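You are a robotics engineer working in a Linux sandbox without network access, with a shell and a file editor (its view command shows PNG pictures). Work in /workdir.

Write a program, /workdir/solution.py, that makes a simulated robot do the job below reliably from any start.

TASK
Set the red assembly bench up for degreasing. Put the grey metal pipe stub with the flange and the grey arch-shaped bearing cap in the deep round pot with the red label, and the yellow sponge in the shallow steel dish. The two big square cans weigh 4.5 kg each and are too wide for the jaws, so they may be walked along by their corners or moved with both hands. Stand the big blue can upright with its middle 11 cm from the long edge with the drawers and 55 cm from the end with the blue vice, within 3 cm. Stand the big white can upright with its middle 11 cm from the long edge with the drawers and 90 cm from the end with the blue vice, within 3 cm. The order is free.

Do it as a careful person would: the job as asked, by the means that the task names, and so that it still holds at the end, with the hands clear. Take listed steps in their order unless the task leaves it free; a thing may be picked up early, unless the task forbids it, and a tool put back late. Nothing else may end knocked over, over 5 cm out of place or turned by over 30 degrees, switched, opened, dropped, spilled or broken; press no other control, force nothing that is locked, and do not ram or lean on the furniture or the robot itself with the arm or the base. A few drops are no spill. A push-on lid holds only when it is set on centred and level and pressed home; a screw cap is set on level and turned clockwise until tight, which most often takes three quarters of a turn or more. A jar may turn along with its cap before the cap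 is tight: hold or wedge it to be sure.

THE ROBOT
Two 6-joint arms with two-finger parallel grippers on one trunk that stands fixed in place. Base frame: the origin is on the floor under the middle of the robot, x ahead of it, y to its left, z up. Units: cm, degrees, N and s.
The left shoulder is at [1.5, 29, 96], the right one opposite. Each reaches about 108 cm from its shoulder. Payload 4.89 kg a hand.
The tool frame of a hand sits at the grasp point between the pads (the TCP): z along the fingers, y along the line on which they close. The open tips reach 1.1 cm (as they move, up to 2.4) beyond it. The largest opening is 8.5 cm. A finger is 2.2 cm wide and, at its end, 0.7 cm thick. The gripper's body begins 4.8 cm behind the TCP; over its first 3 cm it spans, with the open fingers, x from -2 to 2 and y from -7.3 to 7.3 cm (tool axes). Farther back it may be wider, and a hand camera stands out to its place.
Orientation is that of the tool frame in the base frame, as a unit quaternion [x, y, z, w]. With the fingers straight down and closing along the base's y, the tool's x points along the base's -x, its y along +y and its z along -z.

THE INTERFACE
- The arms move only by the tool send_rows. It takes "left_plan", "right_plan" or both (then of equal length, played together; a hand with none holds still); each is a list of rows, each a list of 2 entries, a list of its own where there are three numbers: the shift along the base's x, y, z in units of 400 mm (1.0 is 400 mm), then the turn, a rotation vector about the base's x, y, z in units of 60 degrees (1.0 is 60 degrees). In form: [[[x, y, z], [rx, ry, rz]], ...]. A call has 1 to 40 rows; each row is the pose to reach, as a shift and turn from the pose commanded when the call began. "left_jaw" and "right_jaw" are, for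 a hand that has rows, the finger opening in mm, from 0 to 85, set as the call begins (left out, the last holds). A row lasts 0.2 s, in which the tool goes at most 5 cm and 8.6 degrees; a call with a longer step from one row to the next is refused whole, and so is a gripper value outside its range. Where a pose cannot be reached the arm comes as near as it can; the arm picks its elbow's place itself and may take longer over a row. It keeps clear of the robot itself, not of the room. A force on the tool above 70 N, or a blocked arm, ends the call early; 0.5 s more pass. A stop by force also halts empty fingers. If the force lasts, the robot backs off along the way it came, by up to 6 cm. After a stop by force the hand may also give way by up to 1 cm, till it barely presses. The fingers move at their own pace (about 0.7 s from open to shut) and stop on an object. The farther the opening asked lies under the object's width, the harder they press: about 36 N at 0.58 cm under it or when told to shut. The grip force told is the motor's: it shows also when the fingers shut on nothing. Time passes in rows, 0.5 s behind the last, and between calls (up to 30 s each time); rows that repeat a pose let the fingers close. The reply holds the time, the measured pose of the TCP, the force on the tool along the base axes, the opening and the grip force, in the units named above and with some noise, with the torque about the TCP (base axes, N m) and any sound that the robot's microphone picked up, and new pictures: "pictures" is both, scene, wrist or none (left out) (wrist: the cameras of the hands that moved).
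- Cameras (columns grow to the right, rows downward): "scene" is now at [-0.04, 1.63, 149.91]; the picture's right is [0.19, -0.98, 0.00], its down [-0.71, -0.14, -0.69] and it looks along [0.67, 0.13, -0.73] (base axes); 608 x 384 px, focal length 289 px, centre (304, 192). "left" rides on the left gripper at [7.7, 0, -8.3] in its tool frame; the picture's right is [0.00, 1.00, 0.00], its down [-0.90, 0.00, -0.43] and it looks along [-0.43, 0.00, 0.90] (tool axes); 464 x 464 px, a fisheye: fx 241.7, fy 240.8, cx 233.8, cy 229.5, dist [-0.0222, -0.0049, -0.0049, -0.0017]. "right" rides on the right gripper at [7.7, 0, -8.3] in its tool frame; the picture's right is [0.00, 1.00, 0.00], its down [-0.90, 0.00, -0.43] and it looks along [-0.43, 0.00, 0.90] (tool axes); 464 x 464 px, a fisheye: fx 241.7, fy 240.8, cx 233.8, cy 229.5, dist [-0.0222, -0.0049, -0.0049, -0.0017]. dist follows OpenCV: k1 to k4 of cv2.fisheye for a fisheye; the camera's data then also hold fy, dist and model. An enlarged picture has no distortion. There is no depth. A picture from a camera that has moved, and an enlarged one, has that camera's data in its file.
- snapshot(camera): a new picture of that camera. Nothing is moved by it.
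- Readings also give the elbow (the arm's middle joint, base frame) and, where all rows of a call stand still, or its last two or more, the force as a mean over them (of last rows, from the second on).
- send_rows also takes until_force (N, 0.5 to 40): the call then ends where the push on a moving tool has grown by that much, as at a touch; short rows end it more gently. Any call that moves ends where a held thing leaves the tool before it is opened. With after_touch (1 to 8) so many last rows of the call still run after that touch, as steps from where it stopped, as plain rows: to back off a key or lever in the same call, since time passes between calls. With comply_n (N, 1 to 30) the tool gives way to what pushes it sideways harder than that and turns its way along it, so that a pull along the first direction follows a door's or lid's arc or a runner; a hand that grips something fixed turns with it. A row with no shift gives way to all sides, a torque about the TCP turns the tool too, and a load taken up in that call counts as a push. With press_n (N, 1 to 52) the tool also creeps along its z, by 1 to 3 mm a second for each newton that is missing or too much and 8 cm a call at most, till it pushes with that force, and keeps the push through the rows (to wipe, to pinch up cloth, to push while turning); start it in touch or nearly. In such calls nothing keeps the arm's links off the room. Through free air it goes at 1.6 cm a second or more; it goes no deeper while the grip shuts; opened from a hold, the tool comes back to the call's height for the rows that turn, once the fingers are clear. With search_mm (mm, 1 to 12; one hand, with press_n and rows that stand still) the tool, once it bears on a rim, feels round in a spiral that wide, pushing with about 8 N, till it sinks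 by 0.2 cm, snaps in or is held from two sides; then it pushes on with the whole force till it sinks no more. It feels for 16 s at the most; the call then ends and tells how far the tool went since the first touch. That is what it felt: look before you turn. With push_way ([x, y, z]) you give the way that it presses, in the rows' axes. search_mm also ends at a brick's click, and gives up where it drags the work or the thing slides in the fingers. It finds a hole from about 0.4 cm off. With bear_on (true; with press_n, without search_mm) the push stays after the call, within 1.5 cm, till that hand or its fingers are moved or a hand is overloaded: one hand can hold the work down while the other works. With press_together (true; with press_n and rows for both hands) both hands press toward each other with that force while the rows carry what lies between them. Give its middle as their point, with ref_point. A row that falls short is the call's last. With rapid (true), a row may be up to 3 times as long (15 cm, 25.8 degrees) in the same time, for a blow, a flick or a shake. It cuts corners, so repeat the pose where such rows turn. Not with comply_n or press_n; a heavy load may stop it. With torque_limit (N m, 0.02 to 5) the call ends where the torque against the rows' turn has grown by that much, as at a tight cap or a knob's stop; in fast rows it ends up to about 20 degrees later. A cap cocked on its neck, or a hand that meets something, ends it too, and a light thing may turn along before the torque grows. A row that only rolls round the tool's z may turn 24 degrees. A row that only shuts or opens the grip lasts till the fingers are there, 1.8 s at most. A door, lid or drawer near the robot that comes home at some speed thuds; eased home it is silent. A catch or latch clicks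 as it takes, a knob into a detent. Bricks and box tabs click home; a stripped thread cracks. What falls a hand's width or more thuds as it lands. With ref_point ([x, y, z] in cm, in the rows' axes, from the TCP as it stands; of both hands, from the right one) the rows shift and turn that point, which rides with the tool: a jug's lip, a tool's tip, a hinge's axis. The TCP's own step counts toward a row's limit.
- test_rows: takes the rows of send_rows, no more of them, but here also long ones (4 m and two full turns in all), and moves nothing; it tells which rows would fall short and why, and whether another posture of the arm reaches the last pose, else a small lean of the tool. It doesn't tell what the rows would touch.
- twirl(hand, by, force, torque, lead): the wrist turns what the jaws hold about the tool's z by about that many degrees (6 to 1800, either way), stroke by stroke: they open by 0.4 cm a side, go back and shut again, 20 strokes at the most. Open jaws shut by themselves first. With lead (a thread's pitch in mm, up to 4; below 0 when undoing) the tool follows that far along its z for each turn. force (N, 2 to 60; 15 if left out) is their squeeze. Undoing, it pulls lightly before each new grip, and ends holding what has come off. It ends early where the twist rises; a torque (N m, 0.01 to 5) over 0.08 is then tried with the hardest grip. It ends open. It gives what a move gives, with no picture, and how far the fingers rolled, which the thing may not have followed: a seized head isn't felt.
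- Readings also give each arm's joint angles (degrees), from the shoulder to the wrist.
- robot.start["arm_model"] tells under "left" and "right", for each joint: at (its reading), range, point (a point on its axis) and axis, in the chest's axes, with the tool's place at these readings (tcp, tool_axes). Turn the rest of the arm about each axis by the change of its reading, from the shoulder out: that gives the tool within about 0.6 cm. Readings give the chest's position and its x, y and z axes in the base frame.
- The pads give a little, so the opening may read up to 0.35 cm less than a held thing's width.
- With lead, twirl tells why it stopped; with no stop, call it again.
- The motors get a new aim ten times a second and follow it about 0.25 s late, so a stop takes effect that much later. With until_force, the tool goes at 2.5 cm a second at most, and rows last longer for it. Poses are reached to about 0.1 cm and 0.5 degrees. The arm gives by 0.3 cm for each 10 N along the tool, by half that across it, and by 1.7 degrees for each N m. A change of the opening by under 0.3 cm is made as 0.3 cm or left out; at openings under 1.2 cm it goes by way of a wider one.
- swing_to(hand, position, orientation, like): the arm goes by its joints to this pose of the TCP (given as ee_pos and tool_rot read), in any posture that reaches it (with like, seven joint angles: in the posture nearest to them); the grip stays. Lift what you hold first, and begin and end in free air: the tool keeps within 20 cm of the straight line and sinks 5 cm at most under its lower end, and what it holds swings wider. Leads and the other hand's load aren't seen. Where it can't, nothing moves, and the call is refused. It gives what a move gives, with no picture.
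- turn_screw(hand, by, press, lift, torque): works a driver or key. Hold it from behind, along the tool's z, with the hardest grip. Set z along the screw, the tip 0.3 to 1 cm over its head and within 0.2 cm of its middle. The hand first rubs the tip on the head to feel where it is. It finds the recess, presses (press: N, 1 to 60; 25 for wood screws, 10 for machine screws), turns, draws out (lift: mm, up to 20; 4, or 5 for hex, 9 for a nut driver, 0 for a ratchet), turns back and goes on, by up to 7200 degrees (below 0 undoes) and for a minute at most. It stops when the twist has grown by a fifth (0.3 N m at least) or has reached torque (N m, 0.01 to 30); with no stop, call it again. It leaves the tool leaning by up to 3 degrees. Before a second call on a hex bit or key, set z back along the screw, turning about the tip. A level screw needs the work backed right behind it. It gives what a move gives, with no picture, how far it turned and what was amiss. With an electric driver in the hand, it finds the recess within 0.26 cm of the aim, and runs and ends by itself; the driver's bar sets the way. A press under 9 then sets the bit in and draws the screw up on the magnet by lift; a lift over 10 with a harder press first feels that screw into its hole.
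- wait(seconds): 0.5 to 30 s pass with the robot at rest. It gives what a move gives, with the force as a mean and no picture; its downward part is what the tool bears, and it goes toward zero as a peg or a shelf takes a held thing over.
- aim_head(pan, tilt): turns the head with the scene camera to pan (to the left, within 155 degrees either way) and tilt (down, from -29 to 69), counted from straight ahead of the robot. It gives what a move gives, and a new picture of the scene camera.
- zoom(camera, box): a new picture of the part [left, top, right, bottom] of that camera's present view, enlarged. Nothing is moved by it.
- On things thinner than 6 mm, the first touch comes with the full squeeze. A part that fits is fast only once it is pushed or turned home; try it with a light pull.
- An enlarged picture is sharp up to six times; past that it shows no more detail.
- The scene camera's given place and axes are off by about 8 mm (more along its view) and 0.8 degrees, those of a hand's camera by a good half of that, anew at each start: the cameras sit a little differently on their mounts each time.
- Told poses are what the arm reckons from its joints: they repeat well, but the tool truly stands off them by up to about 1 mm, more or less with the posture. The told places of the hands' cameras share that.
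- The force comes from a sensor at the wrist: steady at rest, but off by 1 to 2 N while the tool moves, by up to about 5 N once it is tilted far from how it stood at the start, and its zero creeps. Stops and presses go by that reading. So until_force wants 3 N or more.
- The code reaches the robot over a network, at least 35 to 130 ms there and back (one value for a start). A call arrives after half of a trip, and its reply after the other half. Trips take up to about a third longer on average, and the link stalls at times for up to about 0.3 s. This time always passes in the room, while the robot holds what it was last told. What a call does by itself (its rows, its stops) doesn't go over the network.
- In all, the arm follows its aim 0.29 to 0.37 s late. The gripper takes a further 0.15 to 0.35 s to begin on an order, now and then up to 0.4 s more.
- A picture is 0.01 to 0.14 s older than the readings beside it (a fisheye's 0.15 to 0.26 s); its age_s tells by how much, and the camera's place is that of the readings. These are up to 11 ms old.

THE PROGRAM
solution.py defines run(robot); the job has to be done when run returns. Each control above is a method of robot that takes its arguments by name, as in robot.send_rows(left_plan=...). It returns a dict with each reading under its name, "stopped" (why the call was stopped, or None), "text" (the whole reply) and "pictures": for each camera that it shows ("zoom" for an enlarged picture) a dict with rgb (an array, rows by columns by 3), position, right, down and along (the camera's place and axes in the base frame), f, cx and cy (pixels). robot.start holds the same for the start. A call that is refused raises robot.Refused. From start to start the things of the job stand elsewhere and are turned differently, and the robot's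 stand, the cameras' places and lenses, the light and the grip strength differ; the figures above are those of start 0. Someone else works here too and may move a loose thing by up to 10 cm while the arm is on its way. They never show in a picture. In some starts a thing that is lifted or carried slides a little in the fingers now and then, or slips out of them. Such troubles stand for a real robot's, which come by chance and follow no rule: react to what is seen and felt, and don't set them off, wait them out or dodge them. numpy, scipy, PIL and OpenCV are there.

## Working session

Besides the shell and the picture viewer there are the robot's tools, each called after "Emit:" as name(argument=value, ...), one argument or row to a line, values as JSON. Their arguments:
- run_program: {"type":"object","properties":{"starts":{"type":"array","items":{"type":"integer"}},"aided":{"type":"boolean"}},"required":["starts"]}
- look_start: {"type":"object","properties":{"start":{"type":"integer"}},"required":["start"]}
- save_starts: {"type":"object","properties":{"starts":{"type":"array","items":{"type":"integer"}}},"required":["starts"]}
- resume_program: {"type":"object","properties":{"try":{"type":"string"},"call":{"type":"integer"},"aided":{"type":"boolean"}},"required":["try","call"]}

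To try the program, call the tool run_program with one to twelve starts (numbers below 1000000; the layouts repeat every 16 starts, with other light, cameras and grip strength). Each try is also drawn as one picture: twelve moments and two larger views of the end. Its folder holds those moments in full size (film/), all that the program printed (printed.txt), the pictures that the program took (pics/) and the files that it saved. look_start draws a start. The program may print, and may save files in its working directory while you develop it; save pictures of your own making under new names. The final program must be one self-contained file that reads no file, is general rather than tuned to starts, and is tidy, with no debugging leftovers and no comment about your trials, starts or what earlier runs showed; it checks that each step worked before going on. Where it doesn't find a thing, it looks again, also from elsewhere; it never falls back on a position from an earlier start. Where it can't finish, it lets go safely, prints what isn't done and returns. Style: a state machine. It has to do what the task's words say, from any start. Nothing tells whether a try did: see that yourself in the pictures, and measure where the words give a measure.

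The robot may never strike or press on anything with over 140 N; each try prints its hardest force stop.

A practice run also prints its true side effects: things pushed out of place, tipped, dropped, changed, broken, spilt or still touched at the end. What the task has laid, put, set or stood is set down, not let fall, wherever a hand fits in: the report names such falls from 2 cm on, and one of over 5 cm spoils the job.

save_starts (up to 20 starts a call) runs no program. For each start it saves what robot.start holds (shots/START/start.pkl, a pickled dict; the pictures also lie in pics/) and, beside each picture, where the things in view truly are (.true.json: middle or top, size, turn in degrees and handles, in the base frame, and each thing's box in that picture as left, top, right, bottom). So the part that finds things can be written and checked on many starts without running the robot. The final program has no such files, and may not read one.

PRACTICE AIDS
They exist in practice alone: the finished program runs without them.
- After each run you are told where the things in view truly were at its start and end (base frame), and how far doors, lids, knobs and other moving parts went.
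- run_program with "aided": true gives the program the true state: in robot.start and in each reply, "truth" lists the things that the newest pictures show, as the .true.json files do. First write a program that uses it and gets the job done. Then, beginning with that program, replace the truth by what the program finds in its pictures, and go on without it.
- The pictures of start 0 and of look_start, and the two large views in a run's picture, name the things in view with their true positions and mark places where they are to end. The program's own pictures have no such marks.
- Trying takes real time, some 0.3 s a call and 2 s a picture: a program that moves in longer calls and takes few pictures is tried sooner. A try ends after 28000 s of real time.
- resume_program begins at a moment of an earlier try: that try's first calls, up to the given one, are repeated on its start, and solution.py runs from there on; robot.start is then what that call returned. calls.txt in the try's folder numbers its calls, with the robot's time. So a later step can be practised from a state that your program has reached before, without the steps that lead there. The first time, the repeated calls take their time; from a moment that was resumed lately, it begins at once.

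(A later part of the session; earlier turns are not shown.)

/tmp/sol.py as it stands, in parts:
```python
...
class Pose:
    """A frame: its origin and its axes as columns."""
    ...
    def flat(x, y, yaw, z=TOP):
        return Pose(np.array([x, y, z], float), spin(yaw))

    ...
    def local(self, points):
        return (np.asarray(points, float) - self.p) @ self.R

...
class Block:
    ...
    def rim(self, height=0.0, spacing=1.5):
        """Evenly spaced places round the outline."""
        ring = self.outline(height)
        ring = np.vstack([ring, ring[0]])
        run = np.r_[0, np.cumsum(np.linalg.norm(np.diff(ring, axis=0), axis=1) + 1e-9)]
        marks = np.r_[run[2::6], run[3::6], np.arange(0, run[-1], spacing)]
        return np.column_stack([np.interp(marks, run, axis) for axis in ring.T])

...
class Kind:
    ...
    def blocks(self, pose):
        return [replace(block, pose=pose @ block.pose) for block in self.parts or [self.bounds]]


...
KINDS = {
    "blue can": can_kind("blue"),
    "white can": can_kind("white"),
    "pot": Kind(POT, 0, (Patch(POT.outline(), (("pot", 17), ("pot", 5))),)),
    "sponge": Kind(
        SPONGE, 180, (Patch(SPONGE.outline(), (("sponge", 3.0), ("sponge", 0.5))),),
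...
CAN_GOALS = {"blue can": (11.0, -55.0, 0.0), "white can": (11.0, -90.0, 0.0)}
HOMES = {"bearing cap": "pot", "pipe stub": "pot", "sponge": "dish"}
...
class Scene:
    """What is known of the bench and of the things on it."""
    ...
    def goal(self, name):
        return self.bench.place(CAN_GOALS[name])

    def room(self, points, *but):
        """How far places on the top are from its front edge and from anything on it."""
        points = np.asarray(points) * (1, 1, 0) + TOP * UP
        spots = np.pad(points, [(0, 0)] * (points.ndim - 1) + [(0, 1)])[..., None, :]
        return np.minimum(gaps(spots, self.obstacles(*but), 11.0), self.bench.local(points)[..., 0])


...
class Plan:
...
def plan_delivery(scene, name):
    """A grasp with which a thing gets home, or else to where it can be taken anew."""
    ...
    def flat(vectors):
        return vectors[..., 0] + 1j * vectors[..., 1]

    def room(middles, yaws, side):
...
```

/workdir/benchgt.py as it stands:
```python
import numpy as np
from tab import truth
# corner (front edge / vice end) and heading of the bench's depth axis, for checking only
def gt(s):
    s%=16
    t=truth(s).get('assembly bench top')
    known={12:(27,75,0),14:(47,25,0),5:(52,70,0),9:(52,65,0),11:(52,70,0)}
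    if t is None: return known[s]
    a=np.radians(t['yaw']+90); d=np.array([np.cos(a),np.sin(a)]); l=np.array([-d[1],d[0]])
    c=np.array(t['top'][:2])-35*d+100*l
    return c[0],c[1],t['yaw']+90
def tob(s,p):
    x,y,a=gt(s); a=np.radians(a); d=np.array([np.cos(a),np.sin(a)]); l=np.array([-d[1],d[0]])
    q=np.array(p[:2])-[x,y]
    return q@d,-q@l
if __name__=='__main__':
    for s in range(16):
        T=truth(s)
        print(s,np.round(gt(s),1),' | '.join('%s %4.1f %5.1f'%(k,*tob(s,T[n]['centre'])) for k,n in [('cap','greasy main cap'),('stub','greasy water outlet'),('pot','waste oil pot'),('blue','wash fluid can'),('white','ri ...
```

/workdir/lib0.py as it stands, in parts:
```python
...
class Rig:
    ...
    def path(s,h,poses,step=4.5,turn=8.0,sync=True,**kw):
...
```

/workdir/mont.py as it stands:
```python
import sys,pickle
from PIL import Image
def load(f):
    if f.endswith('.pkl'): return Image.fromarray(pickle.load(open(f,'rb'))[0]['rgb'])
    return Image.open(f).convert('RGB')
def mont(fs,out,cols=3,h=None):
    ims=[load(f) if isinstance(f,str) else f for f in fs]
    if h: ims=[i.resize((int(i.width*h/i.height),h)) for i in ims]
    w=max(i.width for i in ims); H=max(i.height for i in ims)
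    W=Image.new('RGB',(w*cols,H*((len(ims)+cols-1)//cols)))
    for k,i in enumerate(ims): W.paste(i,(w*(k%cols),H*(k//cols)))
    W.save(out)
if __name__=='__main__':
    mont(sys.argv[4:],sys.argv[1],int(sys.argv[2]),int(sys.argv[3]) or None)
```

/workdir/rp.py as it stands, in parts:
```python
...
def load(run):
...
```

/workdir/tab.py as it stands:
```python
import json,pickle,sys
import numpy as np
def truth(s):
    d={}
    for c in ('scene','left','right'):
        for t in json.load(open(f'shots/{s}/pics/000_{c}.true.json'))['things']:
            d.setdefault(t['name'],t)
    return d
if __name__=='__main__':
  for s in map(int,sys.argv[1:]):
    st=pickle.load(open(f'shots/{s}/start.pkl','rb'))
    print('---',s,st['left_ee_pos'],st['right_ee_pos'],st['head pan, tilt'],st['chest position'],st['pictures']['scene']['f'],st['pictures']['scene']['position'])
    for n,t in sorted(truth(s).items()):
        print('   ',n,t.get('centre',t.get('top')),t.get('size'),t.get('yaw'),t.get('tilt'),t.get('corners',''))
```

```bash
cd /workdir && cat > /tmp/e13.py <<'E'
import sys; sys.path.insert(0,'/workdir')
from dev import *
import sol, time
from multiprocessing import Pool
SC=pickle.load(open('/workdir/scenes.pkl','rb'))
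A0=sol.AWKWARD_TILTS
A1=tuple(itertools.product((0,-20,20,-35,35,-50,50),(0,18,-18,32,-32)))
def one(a):
    l,seed=a; rng=np.random.default_rng(seed*100+l); d=SC[l]; W=Scene(Pose.flat(*gt(l))); W.things={k:Pose.flat(*v) for k,v in d['things'].items() if k not in HOMES}
    for c in CAN_GOALS: W.things[c]=Pose(W.goal(c),W.bench.R)
    if l in (4,6,14): W.hands=['right'] 
    n=('bearing cap','pipe stub')[seed%2]; k=KINDS[n]
    while True:
        r=rng.uniform(10,20); t=rng.uniform(0,6.283); P=Pose.flat(*(W.things['pot'].p[:2]+r*np.array([np.cos(t),np.sin(t)])),rng.uniform(0,360))
        q=W.bench.local(P.p)
        if q[0]<38 and q[1]<-3 and W.room(np.vstack([b.rim() for b in k.blocks(P)])).min()>0: break
    W.things[n]=P; res=[]
    for A in (A0,A1):
        sol.AWKWARD_TILTS=A; t0=time.time(); p=plan_delivery(W,n); res+=[p is not None,time.time()-t0]
    return n,r,res
with Pool(2) as p: R=p.map(one,[(l,s) for l in range(16) for s in range(10)])
for n in ('bearing cap','pipe stub'):
    for lo,hi in ((10,14),(14,17),(17,20)):
        X=np.array([x[2] for x in R if x[0]==n and lo<=x[1]<hi],float); print(n,lo,hi,len(X),X.mean(0))
E
OMP_NUM_THREADS=1 timeout 570 python3 /tmp/e13.py
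```

```text
bearing cap 10 14 4 [0.5  0.25 0.5  0.35]
bearing cap 14 17 36 [0.83 0.45 0.89 0.53]
bearing cap 17 20 40 [0.93 0.62 0.97 0.66]
pipe stub 10 14 12 [0.83 0.72 1.   1.08]
pipe stub 14 17 37 [0.95 0.94 0.97 0.99]
pipe stub 17 20 31 [0.97 0.9  0.97 0.93]
```

Emit:
run_program(
  starts=[209,213,216,217,218,219,220,221,224,227,228,238],
)

```text
start 209: the program ran to its end; ended at 340 s after 141 calls; force stops 0; side effects: none; picture: runs/028_start209/film.png
truly, at the start (base frame, cm): greasy water outlet middle [56.0, -3.6, 91.0], turned -13.0 degrees; waste oil pot middle [78.1, 49.4, 96.5], turned 69.0 degrees; greasy main cap middle [55.2, 14.2, 89.1], turned 74.0 degrees; sponge middle [85.7, -34.1, 89.6]; nut dish middle [59.8, -36.7, 89.2], turned -174.0 degrees; wash fluid can middle [78.2, 22.4, 99.7], turned -180.0 degrees; assembly bench top top [87.0, -25.0, 88.0], turned -90.0 degrees; rinse aid can middle [75.9, -11.1, 99.7], turned -180.0 degrees
truly, at the end (base frame, cm): greasy water outlet middle [77.7, 50.3, 93.6], turned -61.0 degrees; waste oil pot middle [78.1, 49.4, 96.5], turned 69.0 degrees; sponge middle [59.9, -36.7, 89.9]; nut dish middle [59.8, -36.7, 89.2], turned -174.0 degrees; wash fluid can middle [63.2, 20.1, 99.7], turned -178.0 degrees; assembly bench top top [87.0, -25.0, 88.0], turned -90.0 degrees; rinse aid can middle [63.5, -14.6, 99.7], turned -176.0 degrees; blue vice screw middle [48.8, 63.5, 96.1], turned to 864.0 degrees (shut 0.0, open 5760.0)
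truly, parts that move: vacuum tester clamp slides from 0 (shut) to 71 (open) mm: 0 at the start, 0 to 0 on the way, 0 at the end; blanking clamp lever turns from 0 (shut) to 90 (open) degrees: 0 at the start, 0 to 0 on the way, 0 at the end; sprung blanking pad slides from 0 (shut) to 9 (open) mm: -0 at the start, -0 to -0 on the way, -0 at the end; vacuum pump switch turns from 0 (shut) to 90 (open) degrees: 0 at the start, 0 to 0 on the way, 0 at the end; blue vice jaw slides from 0 (shut) to 80 (open) mm: 12 at the start, 12 to 12 on the way, 12 at the end; blue vice screw turns from 0 (shut) to 5760 (open) degrees: 864 at the start, 864 to 864 on the way, 864 at the end; heater start key slides from 0 (shut) to 4 (open) mm: -0 at the start, -0 to -0 on the way, -0 at the end; bearing packer cone slides from 0 (shut) to 62 (open) mm: -0 at the start, -0 to -0 on the way, -0 at the end

start 213: the program ran to its end; ended at 469 s after 201 calls; force stops 0; side effects: none; picture: runs/028_start213/film.png
truly, at the start (base frame, cm): greasy water outlet middle [62.5, 20.1, 91.0], turned 64.0 degrees; waste oil pot middle [82.4, 36.9, 96.5], turned -79.0 degrees; greasy main cap middle [64.8, 48.5, 89.1], turned -36.0 degrees; sponge middle [71.8, -37.6, 89.6]; nut dish middle [58.6, -39.9, 89.2], turned 77.0 degrees; wash fluid can middle [75.5, -1.4, 99.7], turned -180.0 degrees; rinse aid can middle [76.6, -21.3, 99.7], turned -180.0 degrees
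truly, at the end (base frame, cm): greasy water outlet middle [82.6, 36.2, 93.6], turned 121.0 degrees; waste oil pot middle [82.4, 36.9, 96.5], turned -79.0 degrees; sponge middle [58.6, -39.8, 89.9]; nut dish middle [58.6, -39.9, 89.2], turned 77.0 degrees; wash fluid can middle [63.0, 14.2, 99.7], turned 104.0 degrees; assembly bench top top [87.0, -30.0, 88.0], turned -90.0 degrees; rinse aid can middle [63.6, -20.0, 99.7], turned 180.0 degrees; blue vice screw middle [48.7, 58.5, 96.1], turned to 864.0 degrees (shut 0.0, open 5760.0)
truly, parts that move: vacuum tester clamp slides from 0 (shut) to 71 (open) mm: 0 at the start, 0 to 0 on the way, 0 at the end; blanking clamp lever turns from 0 (shut) to 90 (open) degrees: 0 at the start, 0 to 0 on the way, 0 at the end; sprung blanking pad slides from 0 (shut) to 9 (open) mm: -0 at the start, -0 to -0 on the way, -0 at the end; vacuum pump switch turns from 0 (shut) to 90 (open) degrees: 0 at the start, 0 to 0 on the way, 0 at the end; blue vice jaw slides from 0 (shut) to 80 (open) mm: 12 at the start, 12 to 12 on the way, 12 at the end; blue vice screw turns from 0 (shut) to 5760 (open) degrees: 864 at the start, 864 to 864 on the way, 864 at the end; torque zero key slides from 0 (shut) to 4 (open) mm: -0 at the start, -0 to -0 on the way, -0 at the end; packer lever turns from 0 (shut) to 80 (open) degrees: -0 at the start, -0 to -0 on the way, -0 at the end
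walk: stopped in row 15 (left hand): the held thing left the tool; the commanded pose is now the measured one

start 216: the program ran to its end; ended at 409 s after 162 calls; force stops 0; side effects: none; picture: runs/028_start216/film.png
truly, at the start (base frame, cm): greasy water outlet middle [62.4, -13.7, 91.0], turned -57.0 degrees; waste oil pot middle [83.2, 41.7, 96.5], turned -66.0 degrees; greasy main cap middle [61.1, 28.0, 89.1], turned -1.0 degrees; sponge middle [79.9, -38.2, 89.6]; nut dish middle [65.4, -32.5, 89.2], turned -10.0 degrees; wash fluid can middle [78.5, 12.8, 99.7], turned -180.0 degrees; assembly bench top top [92.0, -25.0, 88.0], turned -90.0 degrees; rinse aid can middle [84.8, -13.4, 99.7], turned -180.0 degrees
truly, at the end (base frame, cm): greasy water outlet middle [82.3, 40.2, 93.6], turned -115.0 degrees; waste oil pot middle [83.2, 41.7, 96.5], turned -66.0 degrees; sponge middle [65.3, -32.4, 89.9]; nut dish middle [65.4, -32.5, 89.2], turned -10.0 degrees; wash fluid can middle [67.8, 20.0, 99.7], turned 173.0 degrees; assembly bench top top [92.0, -25.0, 88.0], turned -90.0 degrees; rinse aid can middle [68.3, -14.3, 99.7], turned -176.0 degrees
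truly, parts that move: vacuum tester clamp slides from 0 (shut) to 71 (open) mm: 0 at the start, 0 to 0 on the way, 0 at the end; blanking clamp lever turns from 0 (shut) to 90 (open) degrees: 0 at the start, 0 to 0 on the way, 0 at the end; sprung blanking pad slides from 0 (shut) to 9 (open) mm: -0 at the start, -0 to -0 on the way, -0 at the end; vacuum pump switch turns from 0 (shut) to 90 (open) degrees: 0 at the start, 0 to 0 on the way, 0 at the end; blue vice jaw slides from 0 (shut) to 80 (open) mm: 12 at the start, 12 to 12 on the way, 12 at the end; blue vice screw turns from 0 (shut) to 5760 (open) degrees: 864 at the start, 864 to 864 on the way, 864 at the end; torque zero key slides from 0 (shut) to 4 (open) mm: -0 at the start, -0 to -0 on the way, -0 at the end; packer lever turns from 0 (shut) to 80 (open) degrees: -0 at the start, -0 to -0 on the way, -0 at the end
carry: stopped in row 5 (left hand): the held thing left the tool; the commanded pose is now the measured one
carry: stopped in row 5 (left hand): the held thing left the tool; the commanded pose is now the measured one
carry: stopped in row 9 (left hand): the held thing left the tool; the commanded pose is now the measured one

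start 217: the program ran to its end; ended at 407 s after 164 calls; force stops 0; side effects: none; picture: runs/028_start217/film.png
truly, at the start (base frame, cm): greasy water outlet middle [60.0, -16.8, 91.0], turned 151.0 degrees; waste oil pot middle [83.0, 28.7, 96.5], turned 94.0 degrees; greasy main cap middle [56.8, 19.4, 89.1], turned 89.0 degrees; sponge middle [72.9, -46.7, 89.6]; nut dish middle [56.6, -48.6, 89.2], turned -96.0 degrees; wash fluid can middle [75.7, 1.4, 99.7], turned -180.0 degrees; rinse aid can middle [73.9, -31.3, 99.7], turned -180.0 degrees
truly, at the end (base frame, cm): greasy water outlet middle [80.7, 30.9, 92.0], turned 50.0 degrees; waste oil pot middle [83.0, 28.7, 96.5], turned 94.0 degrees; greasy main cap middle [82.0, 29.8, 89.5], turned 60.0 degrees; sponge middle [57.0, -48.4, 89.9]; nut dish middle [56.6, -48.6, 89.2], turned -96.0 degrees; wash fluid can middle [62.7, 10.0, 99.7], turned 168.0 degrees; assembly bench top top [87.0, -35.0, 88.0], turned -90.0 degrees; rinse aid can middle [63.7, -25.4, 99.7], turned 179.0 degrees; blue vice screw middle [48.7, 53.5, 96.1], turned to 864.0 degrees (shut 0.0, open 5760.0)
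truly, parts that move: vacuum tester clamp slides from 0 (shut) to 71 (open) mm: 0 at the start, 0 to 0 on the way, 0 at the end; blanking clamp lever turns from 0 (shut) to 90 (open) degrees: 0 at the start, 0 to 0 on the way, 0 at the end; sprung blanking pad slides from 0 (shut) to 9 (open) mm: -0 at the start, -0 to -0 on the way, -0 at the end; vacuum pump switch turns from 0 (shut) to 90 (open) degrees: 0 at the start, 0 to 0 on the way, 0 at the end; blue vice jaw slides from 0 (shut) to 80 (open) mm: 12 at the start, 12 to 12 on the way, 12 at the end; blue vice screw turns from 0 (shut) to 5760 (open) degrees: 864 at the start, 864 to 864 on the way, 864 at the end; torque zero key slides from 0 (shut) to 4 (open) mm: -0 at the start, -0 to -0 on the way, -0 at the end; packer lever turns from 0 (shut) to 80 (open) degrees: -0 at the start, -0 to -0 on the way, -0 at the end
carry: stopped in row 5 (left hand): the held thing left the tool; the commanded pose is now the measured one
carry: stopped in row 11 (left hand): the held thing left the tool; the commanded pose is now the measured one

start 218: the program ran to its end; ended at 467 s after 190 calls; force stops 0; side effects: none; picture: runs/028_start218/film.png
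truly, at the start (base frame, cm): greasy water outlet middle [57.7, -6.1, 91.0], turned 116.0 degrees; waste oil pot middle [81.4, 41.9, 96.5], turned -15.0 degrees; greasy main cap middle [54.3, 46.7, 89.1], turned 96.0 degrees; sponge middle [85.9, -34.0, 89.6]; nut dish middle [71.5, -41.1, 89.2], turned -5.0 degrees; wash fluid can middle [80.1, 5.2, 99.7], turned -180.0 degrees; assembly bench top top [87.0, -30.0, 88.0], turned -90.0 degrees; rinse aid can middle [81.9, -10.0, 99.7], turned -180.0 degrees
truly, at the end (base frame, cm): greasy water outlet middle [81.6, 40.7, 93.6], turned -61.0 degrees; waste oil pot middle [81.4, 41.9, 96.5], turned -15.0 degrees; sponge middle [71.4, -41.2, 89.9]; nut dish middle [71.5, -41.0, 89.2], turned -5.0 degrees; wash fluid can middle [63.0, 14.7, 99.7], turned 89.0 degrees; assembly bench top top [87.0, -30.0, 88.0], turned -90.0 degrees; rinse aid can middle [63.4, -19.7, 99.7], turned -168.0 degrees; blue vice screw middle [48.8, 58.5, 96.1], turned to 864.0 degrees (shut 0.0, open 5760.0)
truly, parts that move: vacuum tester clamp slides from 0 (shut) to 71 (open) mm: 0 at the start, 0 to 0 on the way, 0 at the end; blanking clamp lever turns from 0 (shut) to 90 (open) degrees: 0 at the start, 0 to 0 on the way, 0 at the end; sprung blanking pad slides from 0 (shut) to 9 (open) mm: -0 at the start, -0 to -0 on the way, -0 at the end; blue vice jaw slides from 0 (shut) to 80 (open) mm: 12 at the start, 12 to 12 on the way, 12 at the end; blue vice screw turns from 0 (shut) to 5760 (open) degrees: 864 at the start, 864 to 864 on the way, 864 at the end; torque zero key slides from 0 (shut) to 4 (open) mm: -0 at the start, -0 to -0 on the way, -0 at the end; heater start key slides from 0 (shut) to 4 (open) mm: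 -0 at the start, -0 to -0 on the way, -0 at the end; heater setting dial turns from 0 (shut) to 120 (open) degrees: 0 at the start, 0 to 0 on the way, 0 at the end

start 219: the program ran to its end; ended at 483 s after 195 calls; force stops 0; side effects: none; picture: runs/028_start219/film.png
truly, at the start (base frame, cm): greasy water outlet middle [62.1, -11.5, 91.0], turned 25.0 degrees; waste oil pot middle [66.5, 39.9, 96.5], turned 110.0 degrees; greasy main cap middle [66.1, 11.3, 89.1], turned -93.0 degrees; sponge middle [75.4, -49.6, 89.6]; nut dish middle [59.4, -43.9, 89.2], turned 105.0 degrees; wash fluid can middle [81.3, 3.5, 99.7], turned -180.0 degrees; rinse aid can middle [76.2, -27.0, 99.7], turned -180.0 degrees
truly, at the end (base frame, cm): greasy water outlet middle [65.6, 39.6, 93.6], turned 1.0 degrees; waste oil pot middle [66.5, 39.9, 96.5], turned 110.0 degrees; sponge middle [59.5, -43.8, 89.9]; nut dish middle [59.4, -43.9, 89.2], turned 105.0 degrees; wash fluid can middle [63.7, 14.6, 99.7], turned 170.0 degrees; assembly bench top top [87.0, -30.0, 88.0], turned -90.0 degrees; rinse aid can middle [62.4, -20.3, 99.7], turned 97.0 degrees; blue vice screw middle [48.7, 58.5, 96.1], turned to 864.0 degrees (shut 0.0, open 5760.0)
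truly, parts that move: vacuum tester clamp slides from 0 (shut) to 71 (open) mm: 0 at the start, 0 to 0 on the way, 0 at the end; blanking clamp lever turns from 0 (shut) to 90 (open) degrees: 0 at the start, 0 to 0 on the way, 0 at the end; sprung blanking pad slides from 0 (shut) to 9 (open) mm: -0 at the start, -0 to -0 on the way, -0 at the end; blue vice jaw slides from 0 (shut) to 80 (open) mm: 12 at the start, 12 to 12 on the way, 12 at the end; blue vice screw turns from 0 (shut) to 5760 (open) degrees: 864 at the start, 864 to 864 on the way, 864 at the end; vacuum pump switch turns from 0 (shut) to 90 (open) degrees: 0 at the start, 0 to 0 on the way, 0 at the end; torque zero key slides from 0 (shut) to 4 (open) mm: -0 at the start, -0 to -0 on the way, -0 at the end; heater setting dial turns from 0 (shut) to 120 (open) degrees: 0 at the start, 0 to 0 on the way, 0 at the end
carry: stopped in row 10 (left hand): the held thing left the tool; the commanded pose is now the measured one
grasp: the sponge is not between the fingers
grasp: the sponge is not between the fingers

start 220: the program ran to its end; ended at 336 s after 143 calls; force stops 0; side effects: none; picture: runs/028_start220/film.png
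truly, at the start (base frame, cm): greasy water outlet middle [41.6, 9.9, 91.0], turned 96.0 degrees; waste oil pot middle [58.2, 45.4, 96.5], turned 169.0 degrees; greasy main cap middle [32.1, 49.8, 89.1], turned -105.0 degrees; sponge middle [58.8, -28.0, 89.6]; nut dish middle [35.2, -34.6, 89.2], turned 166.0 degrees; wash fluid can middle [56.3, 22.3, 99.7], turned -180.0 degrees; assembly bench top top [62.0, -25.0, 88.0], turned -90.0 degrees; rinse aid can middle [46.6, -11.0, 99.7], turned -180.0 degrees; blanking clamp lever middle [77.5, -2.2, 128.2], turned to 0.0 degrees (shut 0.0, open 90.0); vacuum tester clamp middle [77.0, 2.0, 119.6], slid to 0.0 (shut 0.0, open 7.1)
truly, at the end (base frame, cm): waste oil pot middle [58.2, 45.4, 96.5], turned 169.0 degrees; sponge middle [35.0, -34.5, 89.9]; nut dish middle [35.2, -34.6, 89.2], turned 166.0 degrees; wash fluid can middle [37.7, 19.8, 99.7], turned -177.0 degrees; assembly bench top top [62.0, -25.0, 88.0], turned -90.0 degrees; rinse aid can middle [38.0, -14.5, 99.7], turned -173.0 degrees; blue vice jaw middle [32.4, 65.0, 95.9], slid to 1.2 (shut 0.0, open 8.0); blue vice screw middle [23.8, 63.5, 96.1], turned to 864.0 degrees (shut 0.0, open 5760.0); torque zero key middle [42.5, -52.0, 94.9], slid to -0.0 (shut 0.0, open 0.4); packer lever middle [75.4, -53.2, 122.4], turned to -0.0 degrees (shut 0.0, open 80.0)
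truly, parts that move: blanking clamp lever turns from 0 (shut) to 90 (open) degrees: 0 at the start, 0 to 0 on the way, 0 at the end; vacuum tester clamp slides from 0 (shut) to 71 (open) mm: 0 at the start, 0 to 0 on the way, 0 at the end; torque zero key slides from 0 (shut) to 4 (open) mm: -0 at the start, -0 to -0 on the way, -0 at the end; packer lever turns from 0 (shut) to 80 (open) degrees: -0 at the start, -0 to -0 on the way, -0 at the end; sprung blanking pad slides from 0 (shut) to 9 (open) mm: -0 at the start, -0 to -0 on the way, -0 at the end; vacuum pump switch turns from 0 (shut) to 90 (open) degrees: 0 at the start, 0 to 0 on the way, 0 at the end; blue vice jaw slides from 0 (shut) to 80 (open) mm: 12 at the start, 12 to 12 on the way, 12 at the end; blue vice screw turns from 0 (shut) to 5760 (open) degrees: 864 at the start, 864 to 864 on the way, 864 at the end
grasp: the pipe stub is not between the fingers

start 221: the program ran to its end; ended at 350 s after 138 calls; force stops 0; side effects: none; picture: runs/028_start221/film.png
truly, at the start (base frame, cm): greasy water outlet middle [70.9, -0.2, 91.0], turned 81.0 degrees; waste oil pot middle [77.4, 44.4, 96.5], turned -170.0 degrees; greasy main cap middle [55.4, 34.4, 89.1], turned 36.0 degrees; sponge middle [73.3, -35.4, 89.6]; nut dish middle [54.2, -45.5, 89.2], turned 37.0 degrees; wash fluid can middle [70.2, 21.1, 99.7], turned -180.0 degrees; assembly bench top top [82.0, -35.0, 88.0], turned -90.0 degrees; rinse aid can middle [66.9, -16.2, 99.7], turned -180.0 degrees
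truly, at the end (base frame, cm): waste oil pot middle [77.4, 44.4, 96.5], turned -170.0 degrees; sponge middle [54.1, -45.5, 89.9]; nut dish middle [54.2, -45.5, 89.2], turned 37.0 degrees; wash fluid can middle [58.0, 9.9, 99.7], turned -169.0 degrees; assembly bench top top [82.0, -35.0, 88.0], turned -90.0 degrees; rinse aid can middle [58.6, -24.5, 99.7], turned -167.0 degrees; blue vice screw middle [43.8, 53.5, 96.1], turned to 864.0 degrees (shut 0.0, open 5760.0); blue vice jaw middle [52.4, 55.0, 95.9], slid to 1.2 (shut 0.0, open 8.0)
truly, parts that move: vacuum tester clamp slides from 0 (shut) to 71 (open) mm: 0 at the start, 0 to 0 on the way, 0 at the end; blanking clamp lever turns from 0 (shut) to 90 (open) degrees: 0 at the start, 0 to 0 on the way, 0 at the end; sprung blanking pad slides from 0 (shut) to 9 (open) mm: -0 at the start, -0 to -0 on the way, -0 at the end; vacuum pump switch turns from 0 (shut) to 90 (open) degrees: 0 at the start, 0 to 0 on the way, 0 at the end; blue vice jaw slides from 0 (shut) to 80 (open) mm: 12 at the start, 12 to 12 on the way, 12 at the end; blue vice screw turns from 0 (shut) to 5760 (open) degrees: 864 at the start, 864 to 864 on the way, 864 at the end; torque zero key slides from 0 (shut) to 4 (open) mm: -0 at the start, -0 to -0 on the way, -0 at the end; packer lever turns from 0 (shut) to 80 (open) degrees: -0 at the start, -0 to -0 on the way, -0 at the end
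grasp: the sponge is not between the fingers
grasp: the sponge is not between the fingers

start 224: the program ran to its end; ended at 364 s after 141 calls; force stops 0; side effects: none; picture: runs/028_start224/film.png
truly, at the start (base frame, cm): greasy water outlet middle [60.8, -14.2, 91.0], turned 91.0 degrees; waste oil pot middle [71.0, 49.0, 96.5], turned -169.0 degrees; greasy main cap middle [51.4, 22.4, 89.1], turned -18.0 degrees; sponge middle [79.3, -25.6, 89.6]; nut dish middle [65.8, -33.3, 89.2], turned 102.0 degrees; wash fluid can middle [68.4, 30.5, 99.7], turned -180.0 degrees; assembly bench top top [82.0, -25.0, 88.0], turned -90.0 degrees; rinse aid can middle [70.9, 1.5, 99.7], turned -180.0 degrees
truly, at the end (base frame, cm): greasy water outlet middle [70.1, 49.1, 93.6], turned -162.0 degrees; waste oil pot middle [71.0, 49.0, 96.5], turned -169.0 degrees; greasy main cap middle [70.1, 50.2, 89.5], turned 18.0 degrees; sponge middle [65.9, -33.2, 89.9]; nut dish middle [65.8, -33.3, 89.2], turned 102.0 degrees; wash fluid can middle [58.3, 21.1, 99.7], turned -162.0 degrees; assembly bench top top [82.0, -25.0, 88.0], turned -90.0 degrees; rinse aid can middle [57.8, -14.1, 99.7], turned -160.0 degrees; blue vice screw middle [43.7, 63.5, 96.1], turned to 864.0 degrees (shut 0.0, open 5760.0)
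truly, parts that move: vacuum tester clamp slides from 0 (shut) to 71 (open) mm: 0 at the start, 0 to 0 on the way, 0 at the end; blanking clamp lever turns from 0 (shut) to 90 (open) degrees: 0 at the start, 0 to 0 on the way, 0 at the end; sprung blanking pad slides from 0 (shut) to 9 (open) mm: -0 at the start, -0 to -0 on the way, -0 at the end; vacuum pump switch turns from 0 (shut) to 90 (open) degrees: 0 at the start, 0 to 0 on the way, 0 at the end; blue vice jaw slides from 0 (shut) to 80 (open) mm: 12 at the start, 12 to 12 on the way, 12 at the end; blue vice screw turns from 0 (shut) to 5760 (open) degrees: 864 at the start, 864 to 864 on the way, 864 at the end; packer lever turns from 0 (shut) to 80 (open) degrees: -0 at the start, -0 to -0 on the way, -0 at the end; heater start key slides from 0 (shut) to 4 (open) mm: -0 at the start, -0 to -0 on the way, -0 at the end

start 227: the program ran to its end; ended at 418 s after 169 calls; force stops 0; side effects: none; picture: runs/028_start227/film.png
truly, at the start (base frame, cm): greasy water outlet middle [68.1, -1.8, 91.0], turned -167.0 degrees; waste oil pot middle [86.9, 62.5, 96.5], turned -4.0 degrees; greasy main cap middle [61.6, 25.8, 89.1], turned -71.0 degrees; sponge middle [74.4, -44.4, 89.6]; nut dish middle [62.6, -42.7, 89.2], turned 94.0 degrees; wash fluid can middle [79.0, 12.0, 99.7], turned -180.0 degrees; assembly bench top top [92.0, -30.0, 88.0], turned -90.0 degrees; rinse aid can middle [86.2, -3.2, 99.7], turned -180.0 degrees; blue vice screw middle [53.8, 58.5, 96.1], turned to 864.0 degrees (shut 0.0, open 5760.0)
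truly, at the end (base frame, cm): waste oil pot middle [86.9, 62.5, 96.5], turned -4.0 degrees; sponge middle [62.5, -42.6, 89.9]; nut dish middle [62.6, -42.7, 89.2], turned 94.0 degrees; wash fluid can middle [68.2, 15.1, 99.7], turned 176.0 degrees; rinse aid can middle [68.2, -20.0, 99.7], turned -170.0 degrees; blue vice screw middle [53.8, 58.5, 96.1], turned to 864.0 degrees (shut 0.0, open 5760.0)
truly, parts that move: blue vice screw turns from 0 (shut) to 5760 (open) degrees: 864 at the start, 864 to 864 on the way, 864 at the end; vacuum tester clamp slides from 0 (shut) to 71 (open) mm: 0 at the start, 0 to 0 on the way, 0 at the end; blanking clamp lever turns from 0 (shut) to 90 (open) degrees: 0 at the start, 0 to 0 on the way, 0 at the end; vacuum pump switch turns from 0 (shut) to 90 (open) degrees: 0 at the start, 0 to 0 on the way, 0 at the end; sprung blanking pad slides from 0 (shut) to 9 (open) mm: -0 at the start, -0 to -0 on the way, -0 at the end; blue vice jaw slides from 0 (shut) to 80 (open) mm: 12 at the start, 12 to 12 on the way, 12 at the end; torque zero key slides from 0 (shut) to 4 (open) mm: -0 at the start, -0 to -0 on the way, -0 at the end; heater start key slides from 0 (shut) to 4 (open) mm: -0 at the start, -0 to -0 on the way, -0 at the end

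start 228: the program ran to its end; ended at 308 s after 126 calls; force stops 0; side effects: none; picture: runs/028_start228/film.png
truly, at the start (base frame, cm): greasy water outlet middle [31.8, -59.7, 91.0], turned -111.0 degrees; waste oil pot middle [83.4, -30.1, 96.5], turned 167.0 degrees; greasy main cap middle [49.0, -31.6, 89.1], turned -127.0 degrees; sponge middle [30.1, -89.9, 89.6]; nut dish middle [13.1, -76.0, 89.2], turned 97.0 degrees; wash fluid can middle [54.3, -49.1, 99.7], turned 135.0 degrees; assembly bench top top [36.8, -86.3, 88.0], turned -135.0 degrees; rinse aid can middle [43.8, -72.4, 99.7], turned 135.0 degrees; blue vice screw middle [72.3, 3.3, 96.1], turned to 864.0 degrees (shut 0.0, open 5760.0)
truly, at the end (base frame, cm): greasy water outlet middle [83.6, -29.4, 93.6], turned 56.0 degrees; waste oil pot middle [83.4, -30.1, 96.5], turned 167.0 degrees; greasy main cap middle [82.0, -29.6, 89.5], turned 75.0 degrees; sponge middle [13.0, -75.8, 89.9]; nut dish middle [13.1, -76.0, 89.2], turned 97.0 degrees; wash fluid can middle [51.2, -37.8, 99.7], turned 131.0 degrees; assembly bench top top [36.8, -86.3, 88.0], turned -135.0 degrees; rinse aid can middle [26.7, -62.7, 99.7], turned 137.0 degrees; blanking clamp lever middle [63.9, -81.1, 128.2], turned to 0.0 degrees (shut 0.0, open 90.0)
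truly, parts that move: blue vice screw turns from 0 (shut) to 5760 (open) degrees: 864 at the start, 864 to 864 on the way, 864 at the end; blue vice jaw slides from 0 (shut) to 80 (open) mm: 12 at the start, 12 to 12 on the way, 12 at the end; sprung blanking pad slides from 0 (shut) to 9 (open) mm: -0 at the start, -0 to -0 on the way, -0 at the end; vacuum pump switch turns from 0 (shut) to 90 (open) degrees: 0 at the start, 0 to 0 on the way, 0 at the end; vacuum tester clamp slides from 0 (shut) to 71 (open) mm: 0 at the start, 0 to 0 on the way, 0 at the end; torque zero key slides from 0 (shut) to 4 (open) mm: -0 at the start, -0 to -0 on the way, -0 at the end; heater start key slides from 0 (shut) to 4 (open) mm: -0 at the start, -0 to -0 on the way, -0 at the end; bearing packer cone slides from 0 (shut) to 62 (open) mm: -0 at the start, -0 to -0 on the way, -0 at the end

start 238: the program ran to its end; ended at 328 s after 130 calls; force stops 0; side effects: none; picture: runs/028_start238/film.png
truly, at the start (base frame, cm): greasy water outlet middle [53.2, -72.0, 91.0], turned -179.0 degrees; waste oil pot middle [75.1, -8.2, 96.5], turned 28.0 degrees; greasy main cap middle [64.6, -25.9, 89.1], turned -159.0 degrees; sponge middle [77.6, -76.7, 89.6]; nut dish middle [60.4, -86.2, 89.2], turned -148.0 degrees; wash fluid can middle [61.8, -39.3, 99.7], turned -180.0 degrees; rinse aid can middle [77.0, -61.6, 99.7], turned -180.0 degrees; blue vice screw middle [43.8, 13.5, 96.1], turned to 864.0 degrees (shut 0.0, open 5760.0); blue vice jaw middle [52.4, 15.0, 95.9], slid to 1.2 (shut 0.0, open 8.0)
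truly, at the end (base frame, cm): waste oil pot middle [75.1, -8.2, 96.5], turned 28.0 degrees; greasy main cap middle [74.4, -6.7, 89.5], turned 100.0 degrees; sponge middle [60.2, -86.2, 89.9]; nut dish middle [60.4, -86.2, 89.2], turned -148.0 degrees; wash fluid can middle [57.8, -29.9, 99.7], turned 160.0 degrees; rinse aid can middle [58.4, -64.2, 99.7], turned -179.0 degrees
truly, parts that move: blue vice screw turns from 0 (shut) to 5760 (open) degrees: 864 at the start, 864 to 864 on the way, 864 at the end; blue vice jaw slides from 0 (shut) to 80 (open) mm: 12 at the start, 12 to 12 on the way, 12 at the end; vacuum tester clamp slides from 0 (shut) to 71 (open) mm: 0 at the start, 0 to 0 on the way, 0 at the end; sprung blanking pad slides from 0 (shut) to 9 (open) mm: -0 at the start, -0 to -0 on the way, -0 at the end; blanking clamp lever turns from 0 (shut) to 90 (open) degrees: 0 at the start, 0 to 0 on the way, 0 at the end; vacuum pump switch turns from 0 (shut) to 90 (open) degrees: 0 at the start, 0 to 0 on the way, 0 at the end; torque zero key slides from 0 (shut) to 4 (open) mm: -0 at the start, -0 to -0 on the way, -0 at the end; heater start key slides from 0 (shut) to 4 (open) mm: -0 at the start, -0 to -0 on the way, -0 at the end
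grasp: the pipe stub is not between the fingers
```

```bash
cd /workdir && ls runs | tail -5 && ls runs/028 && cat potview.py && python3 potview.py 028
```

```text
028_start221
028_start224
028_start227
028_start228
028_start238ls: cannot access 'runs/028': No such file or directory
```

```bash
cd /workdir && ls runs | tail -24; cat potview.py; ls runs/028_start217 runs/028_start217/film; ls runs/028_start217/pics | tail -20
```

```text
023_start112
024_start112
025_start112
026_start112
027_start192
027_start194
027_start195
027_start196
027_start198
027_start199
027_start206
027_start207
028_start209
028_start213
028_start216
028_start217
028_start218
028_start219
028_start220
028_start221
028_start224
028_start227
028_start228
028_start238
"""Crop of the pot from the last hand picture taken over it, for each run given."""
import sys,glob,json,os,re
import numpy as np
from PIL import Image,ImageDraw
from mont import mont
POTS={0:(71,49),2:(78.5,49.7),3:(86.9,62.5),4:(83.4,-30.1),6:(82.3,-17.7),7:(75.9,40.9),14:(75.1,-8.2),15:(87.5,55.4)}
import pickle
SC=pickle.load(open('scenes.pkl','rb'))
fs=[]
for d in sorted(sum((glob.glob('runs/%s*'%a) for a in sys.argv[1:]),[])):
    s=int(d.split('start')[1]); pot=np.array([*SC[s%16]['things']['pot'][:2],90.0]); best=None
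    for f in sorted(glob.glob(d+'/pics/*_[lr]*.json')):
        if '.true' in f: continue
        c=json.load(open(f)); 
        if np.hypot(*(np.array(c['position'])-pot)[:2])<6: best=(f,c)
    if not best: print(d,'no view'); continue
    f,c=best; q=np.array([c['right'],c['down'],c['along']])@(pot-c['position']); r=np.hypot(*q[:2]); a=np.arctan2(r,q[2])
    u,v=c['cx']+c['f']*a*q[0]/r,c['cy']+c['f']*a*q[1]/r
    im=Image.open(f[:-4]+'png').convert('RGB').crop((int(u-85),int(v-85),int(u+85),int(v+85))).resize((340,340),Image.BICUBIC)
    im=Image.fromarray((255*(np.array(im)/255)**0.7).astype(np.uint8)); ImageDraw.Draw(im).text((4,4),'%d %s'%(s,os.path.basename(f)),fill='yellow'); o='/tmp/_p%d.png'%s; im.save(o); fs.append(o)
mont(fs,'/tmp/m.png',4,340)
runs/028_start217:
calls.txt
film
film.png
pics
printed.txt
solution.py

runs/028_start217/film:
00_0s.png
01_18s.png
02_40s.png
03_70s.png
04_104s.png
05_130s.png
06_154s.png
07_189s.png
08_226s.png
09_298s.png
10_350s.png
11_407s.png
155_left.json
155_left.png
165_left.json
165_left.png
168_right.json
168_right.png
170_right.json
170_right.png
173_right.json
173_right.png
186_right.json
186_right.png
189_left.json
189_left.png
192_left.json
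192_left.png
195_right.json
195_right.png
197_right.json
197_right.png
```

```bash
cd /workdir && python3 potview.py 028; for s in 216 217 219 213; do echo == $s; cat runs/028_start$s/printed.txt; done
```

```text
== 216
carry: stopped in row 5 (left hand): the held thing left the tool; the commanded pose is now the measured one
carry: stopped in row 5 (left hand): the held thing left the tool; the commanded pose is now the measured one
carry: stopped in row 9 (left hand): the held thing left the tool; the commanded pose is now the measured one
== 217
carry: stopped in row 5 (left hand): the held thing left the tool; the commanded pose is now the measured one
carry: stopped in row 11 (left hand): the held thing left the tool; the commanded pose is now the measured one
== 219
carry: stopped in row 10 (left hand): the held thing left the tool; the commanded pose is now the measured one
grasp: the sponge is not between the fingers
grasp: the sponge is not between the fingers
== 213
walk: stopped in row 15 (left hand): the held thing left the tool; the commanded pose is now the measured one
```

View /tmp/m.png

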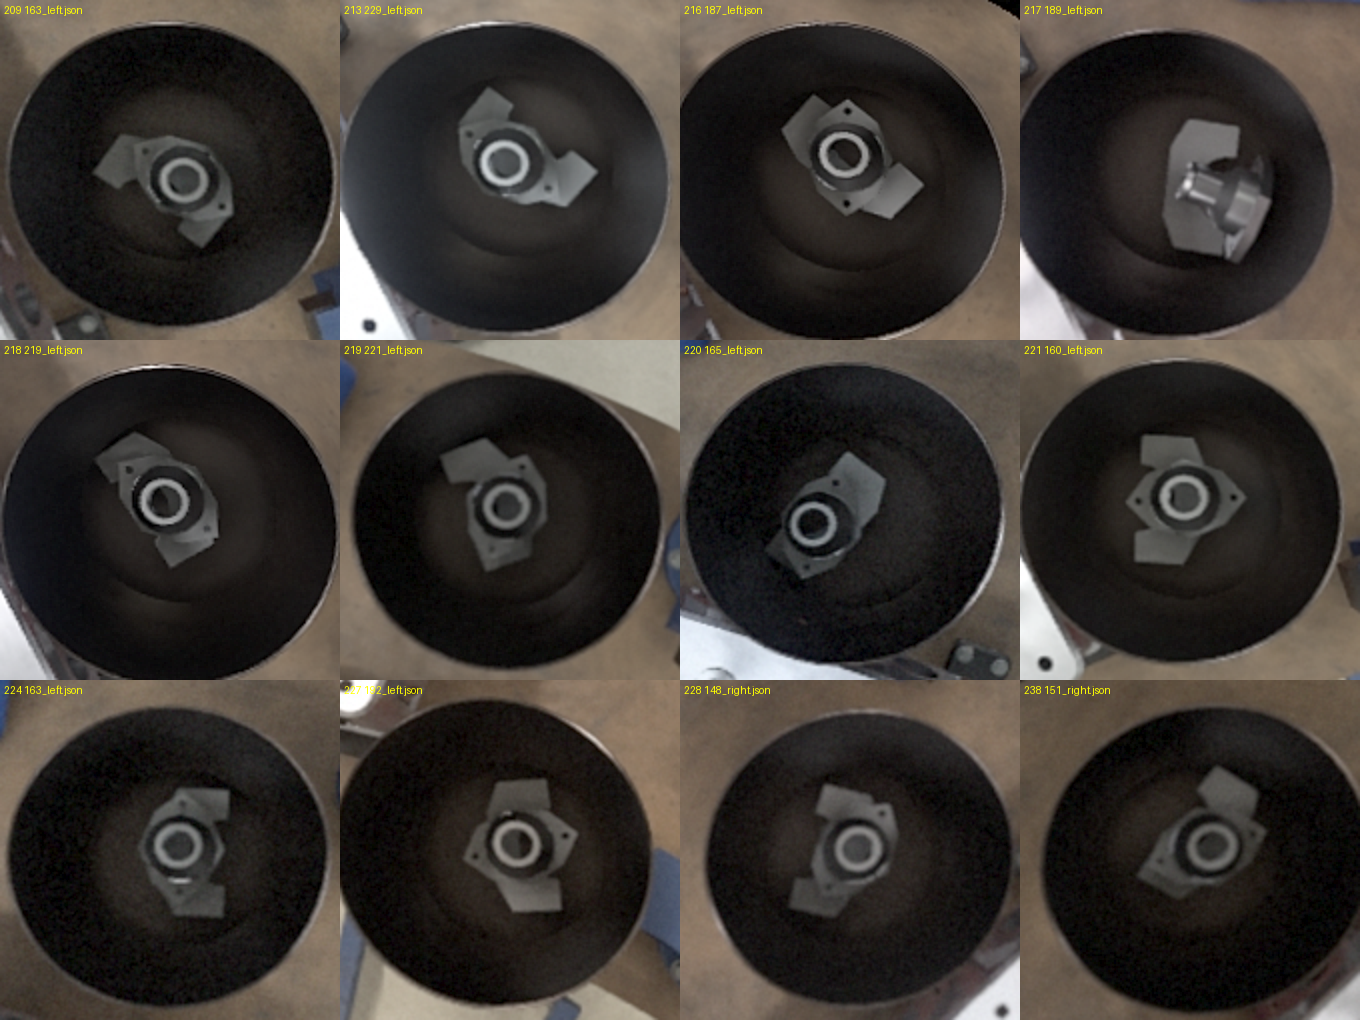

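```bash
cd /workdir && wc -l runs/028_start217/calls.txt && sed -n 135,200p runs/028_start217/calls.txt | cut -c1-260
```

```text
164 runs/028_start217/calls.txt
135 340.6 s send_rows
136 344.7 s send_rows
137 344.9 s snapshot
138 347.0 s send_rows
139 347.1 s snapshot
140 349.9 s send_rows
141 350.1 s snapshot
142 352.4 s send_rows
143 354.4 s send_rows
144 358.9 s send_rows
145 363.5 s send_rows
146 368.0 s send_rows
147 372.7 s send_rows
148 374.4 s send_rows
149 376.8 s send_rows
150 377.7 s send_rows
151 378.9 s send_rows
152 380.8 s send_rows
153 381.1 s snapshot
154 385.2 s send_rows
155 389.7 s send_rows
156 389.8 s snapshot
157 392.4 s send_rows
158 392.6 s snapshot
159 397.1 s send_rows
160 400.9 s send_rows
161 401.1 s snapshot
162 403.8 s send_rows
163 403.9 s snapshot
164 407.0 s send_rows
```

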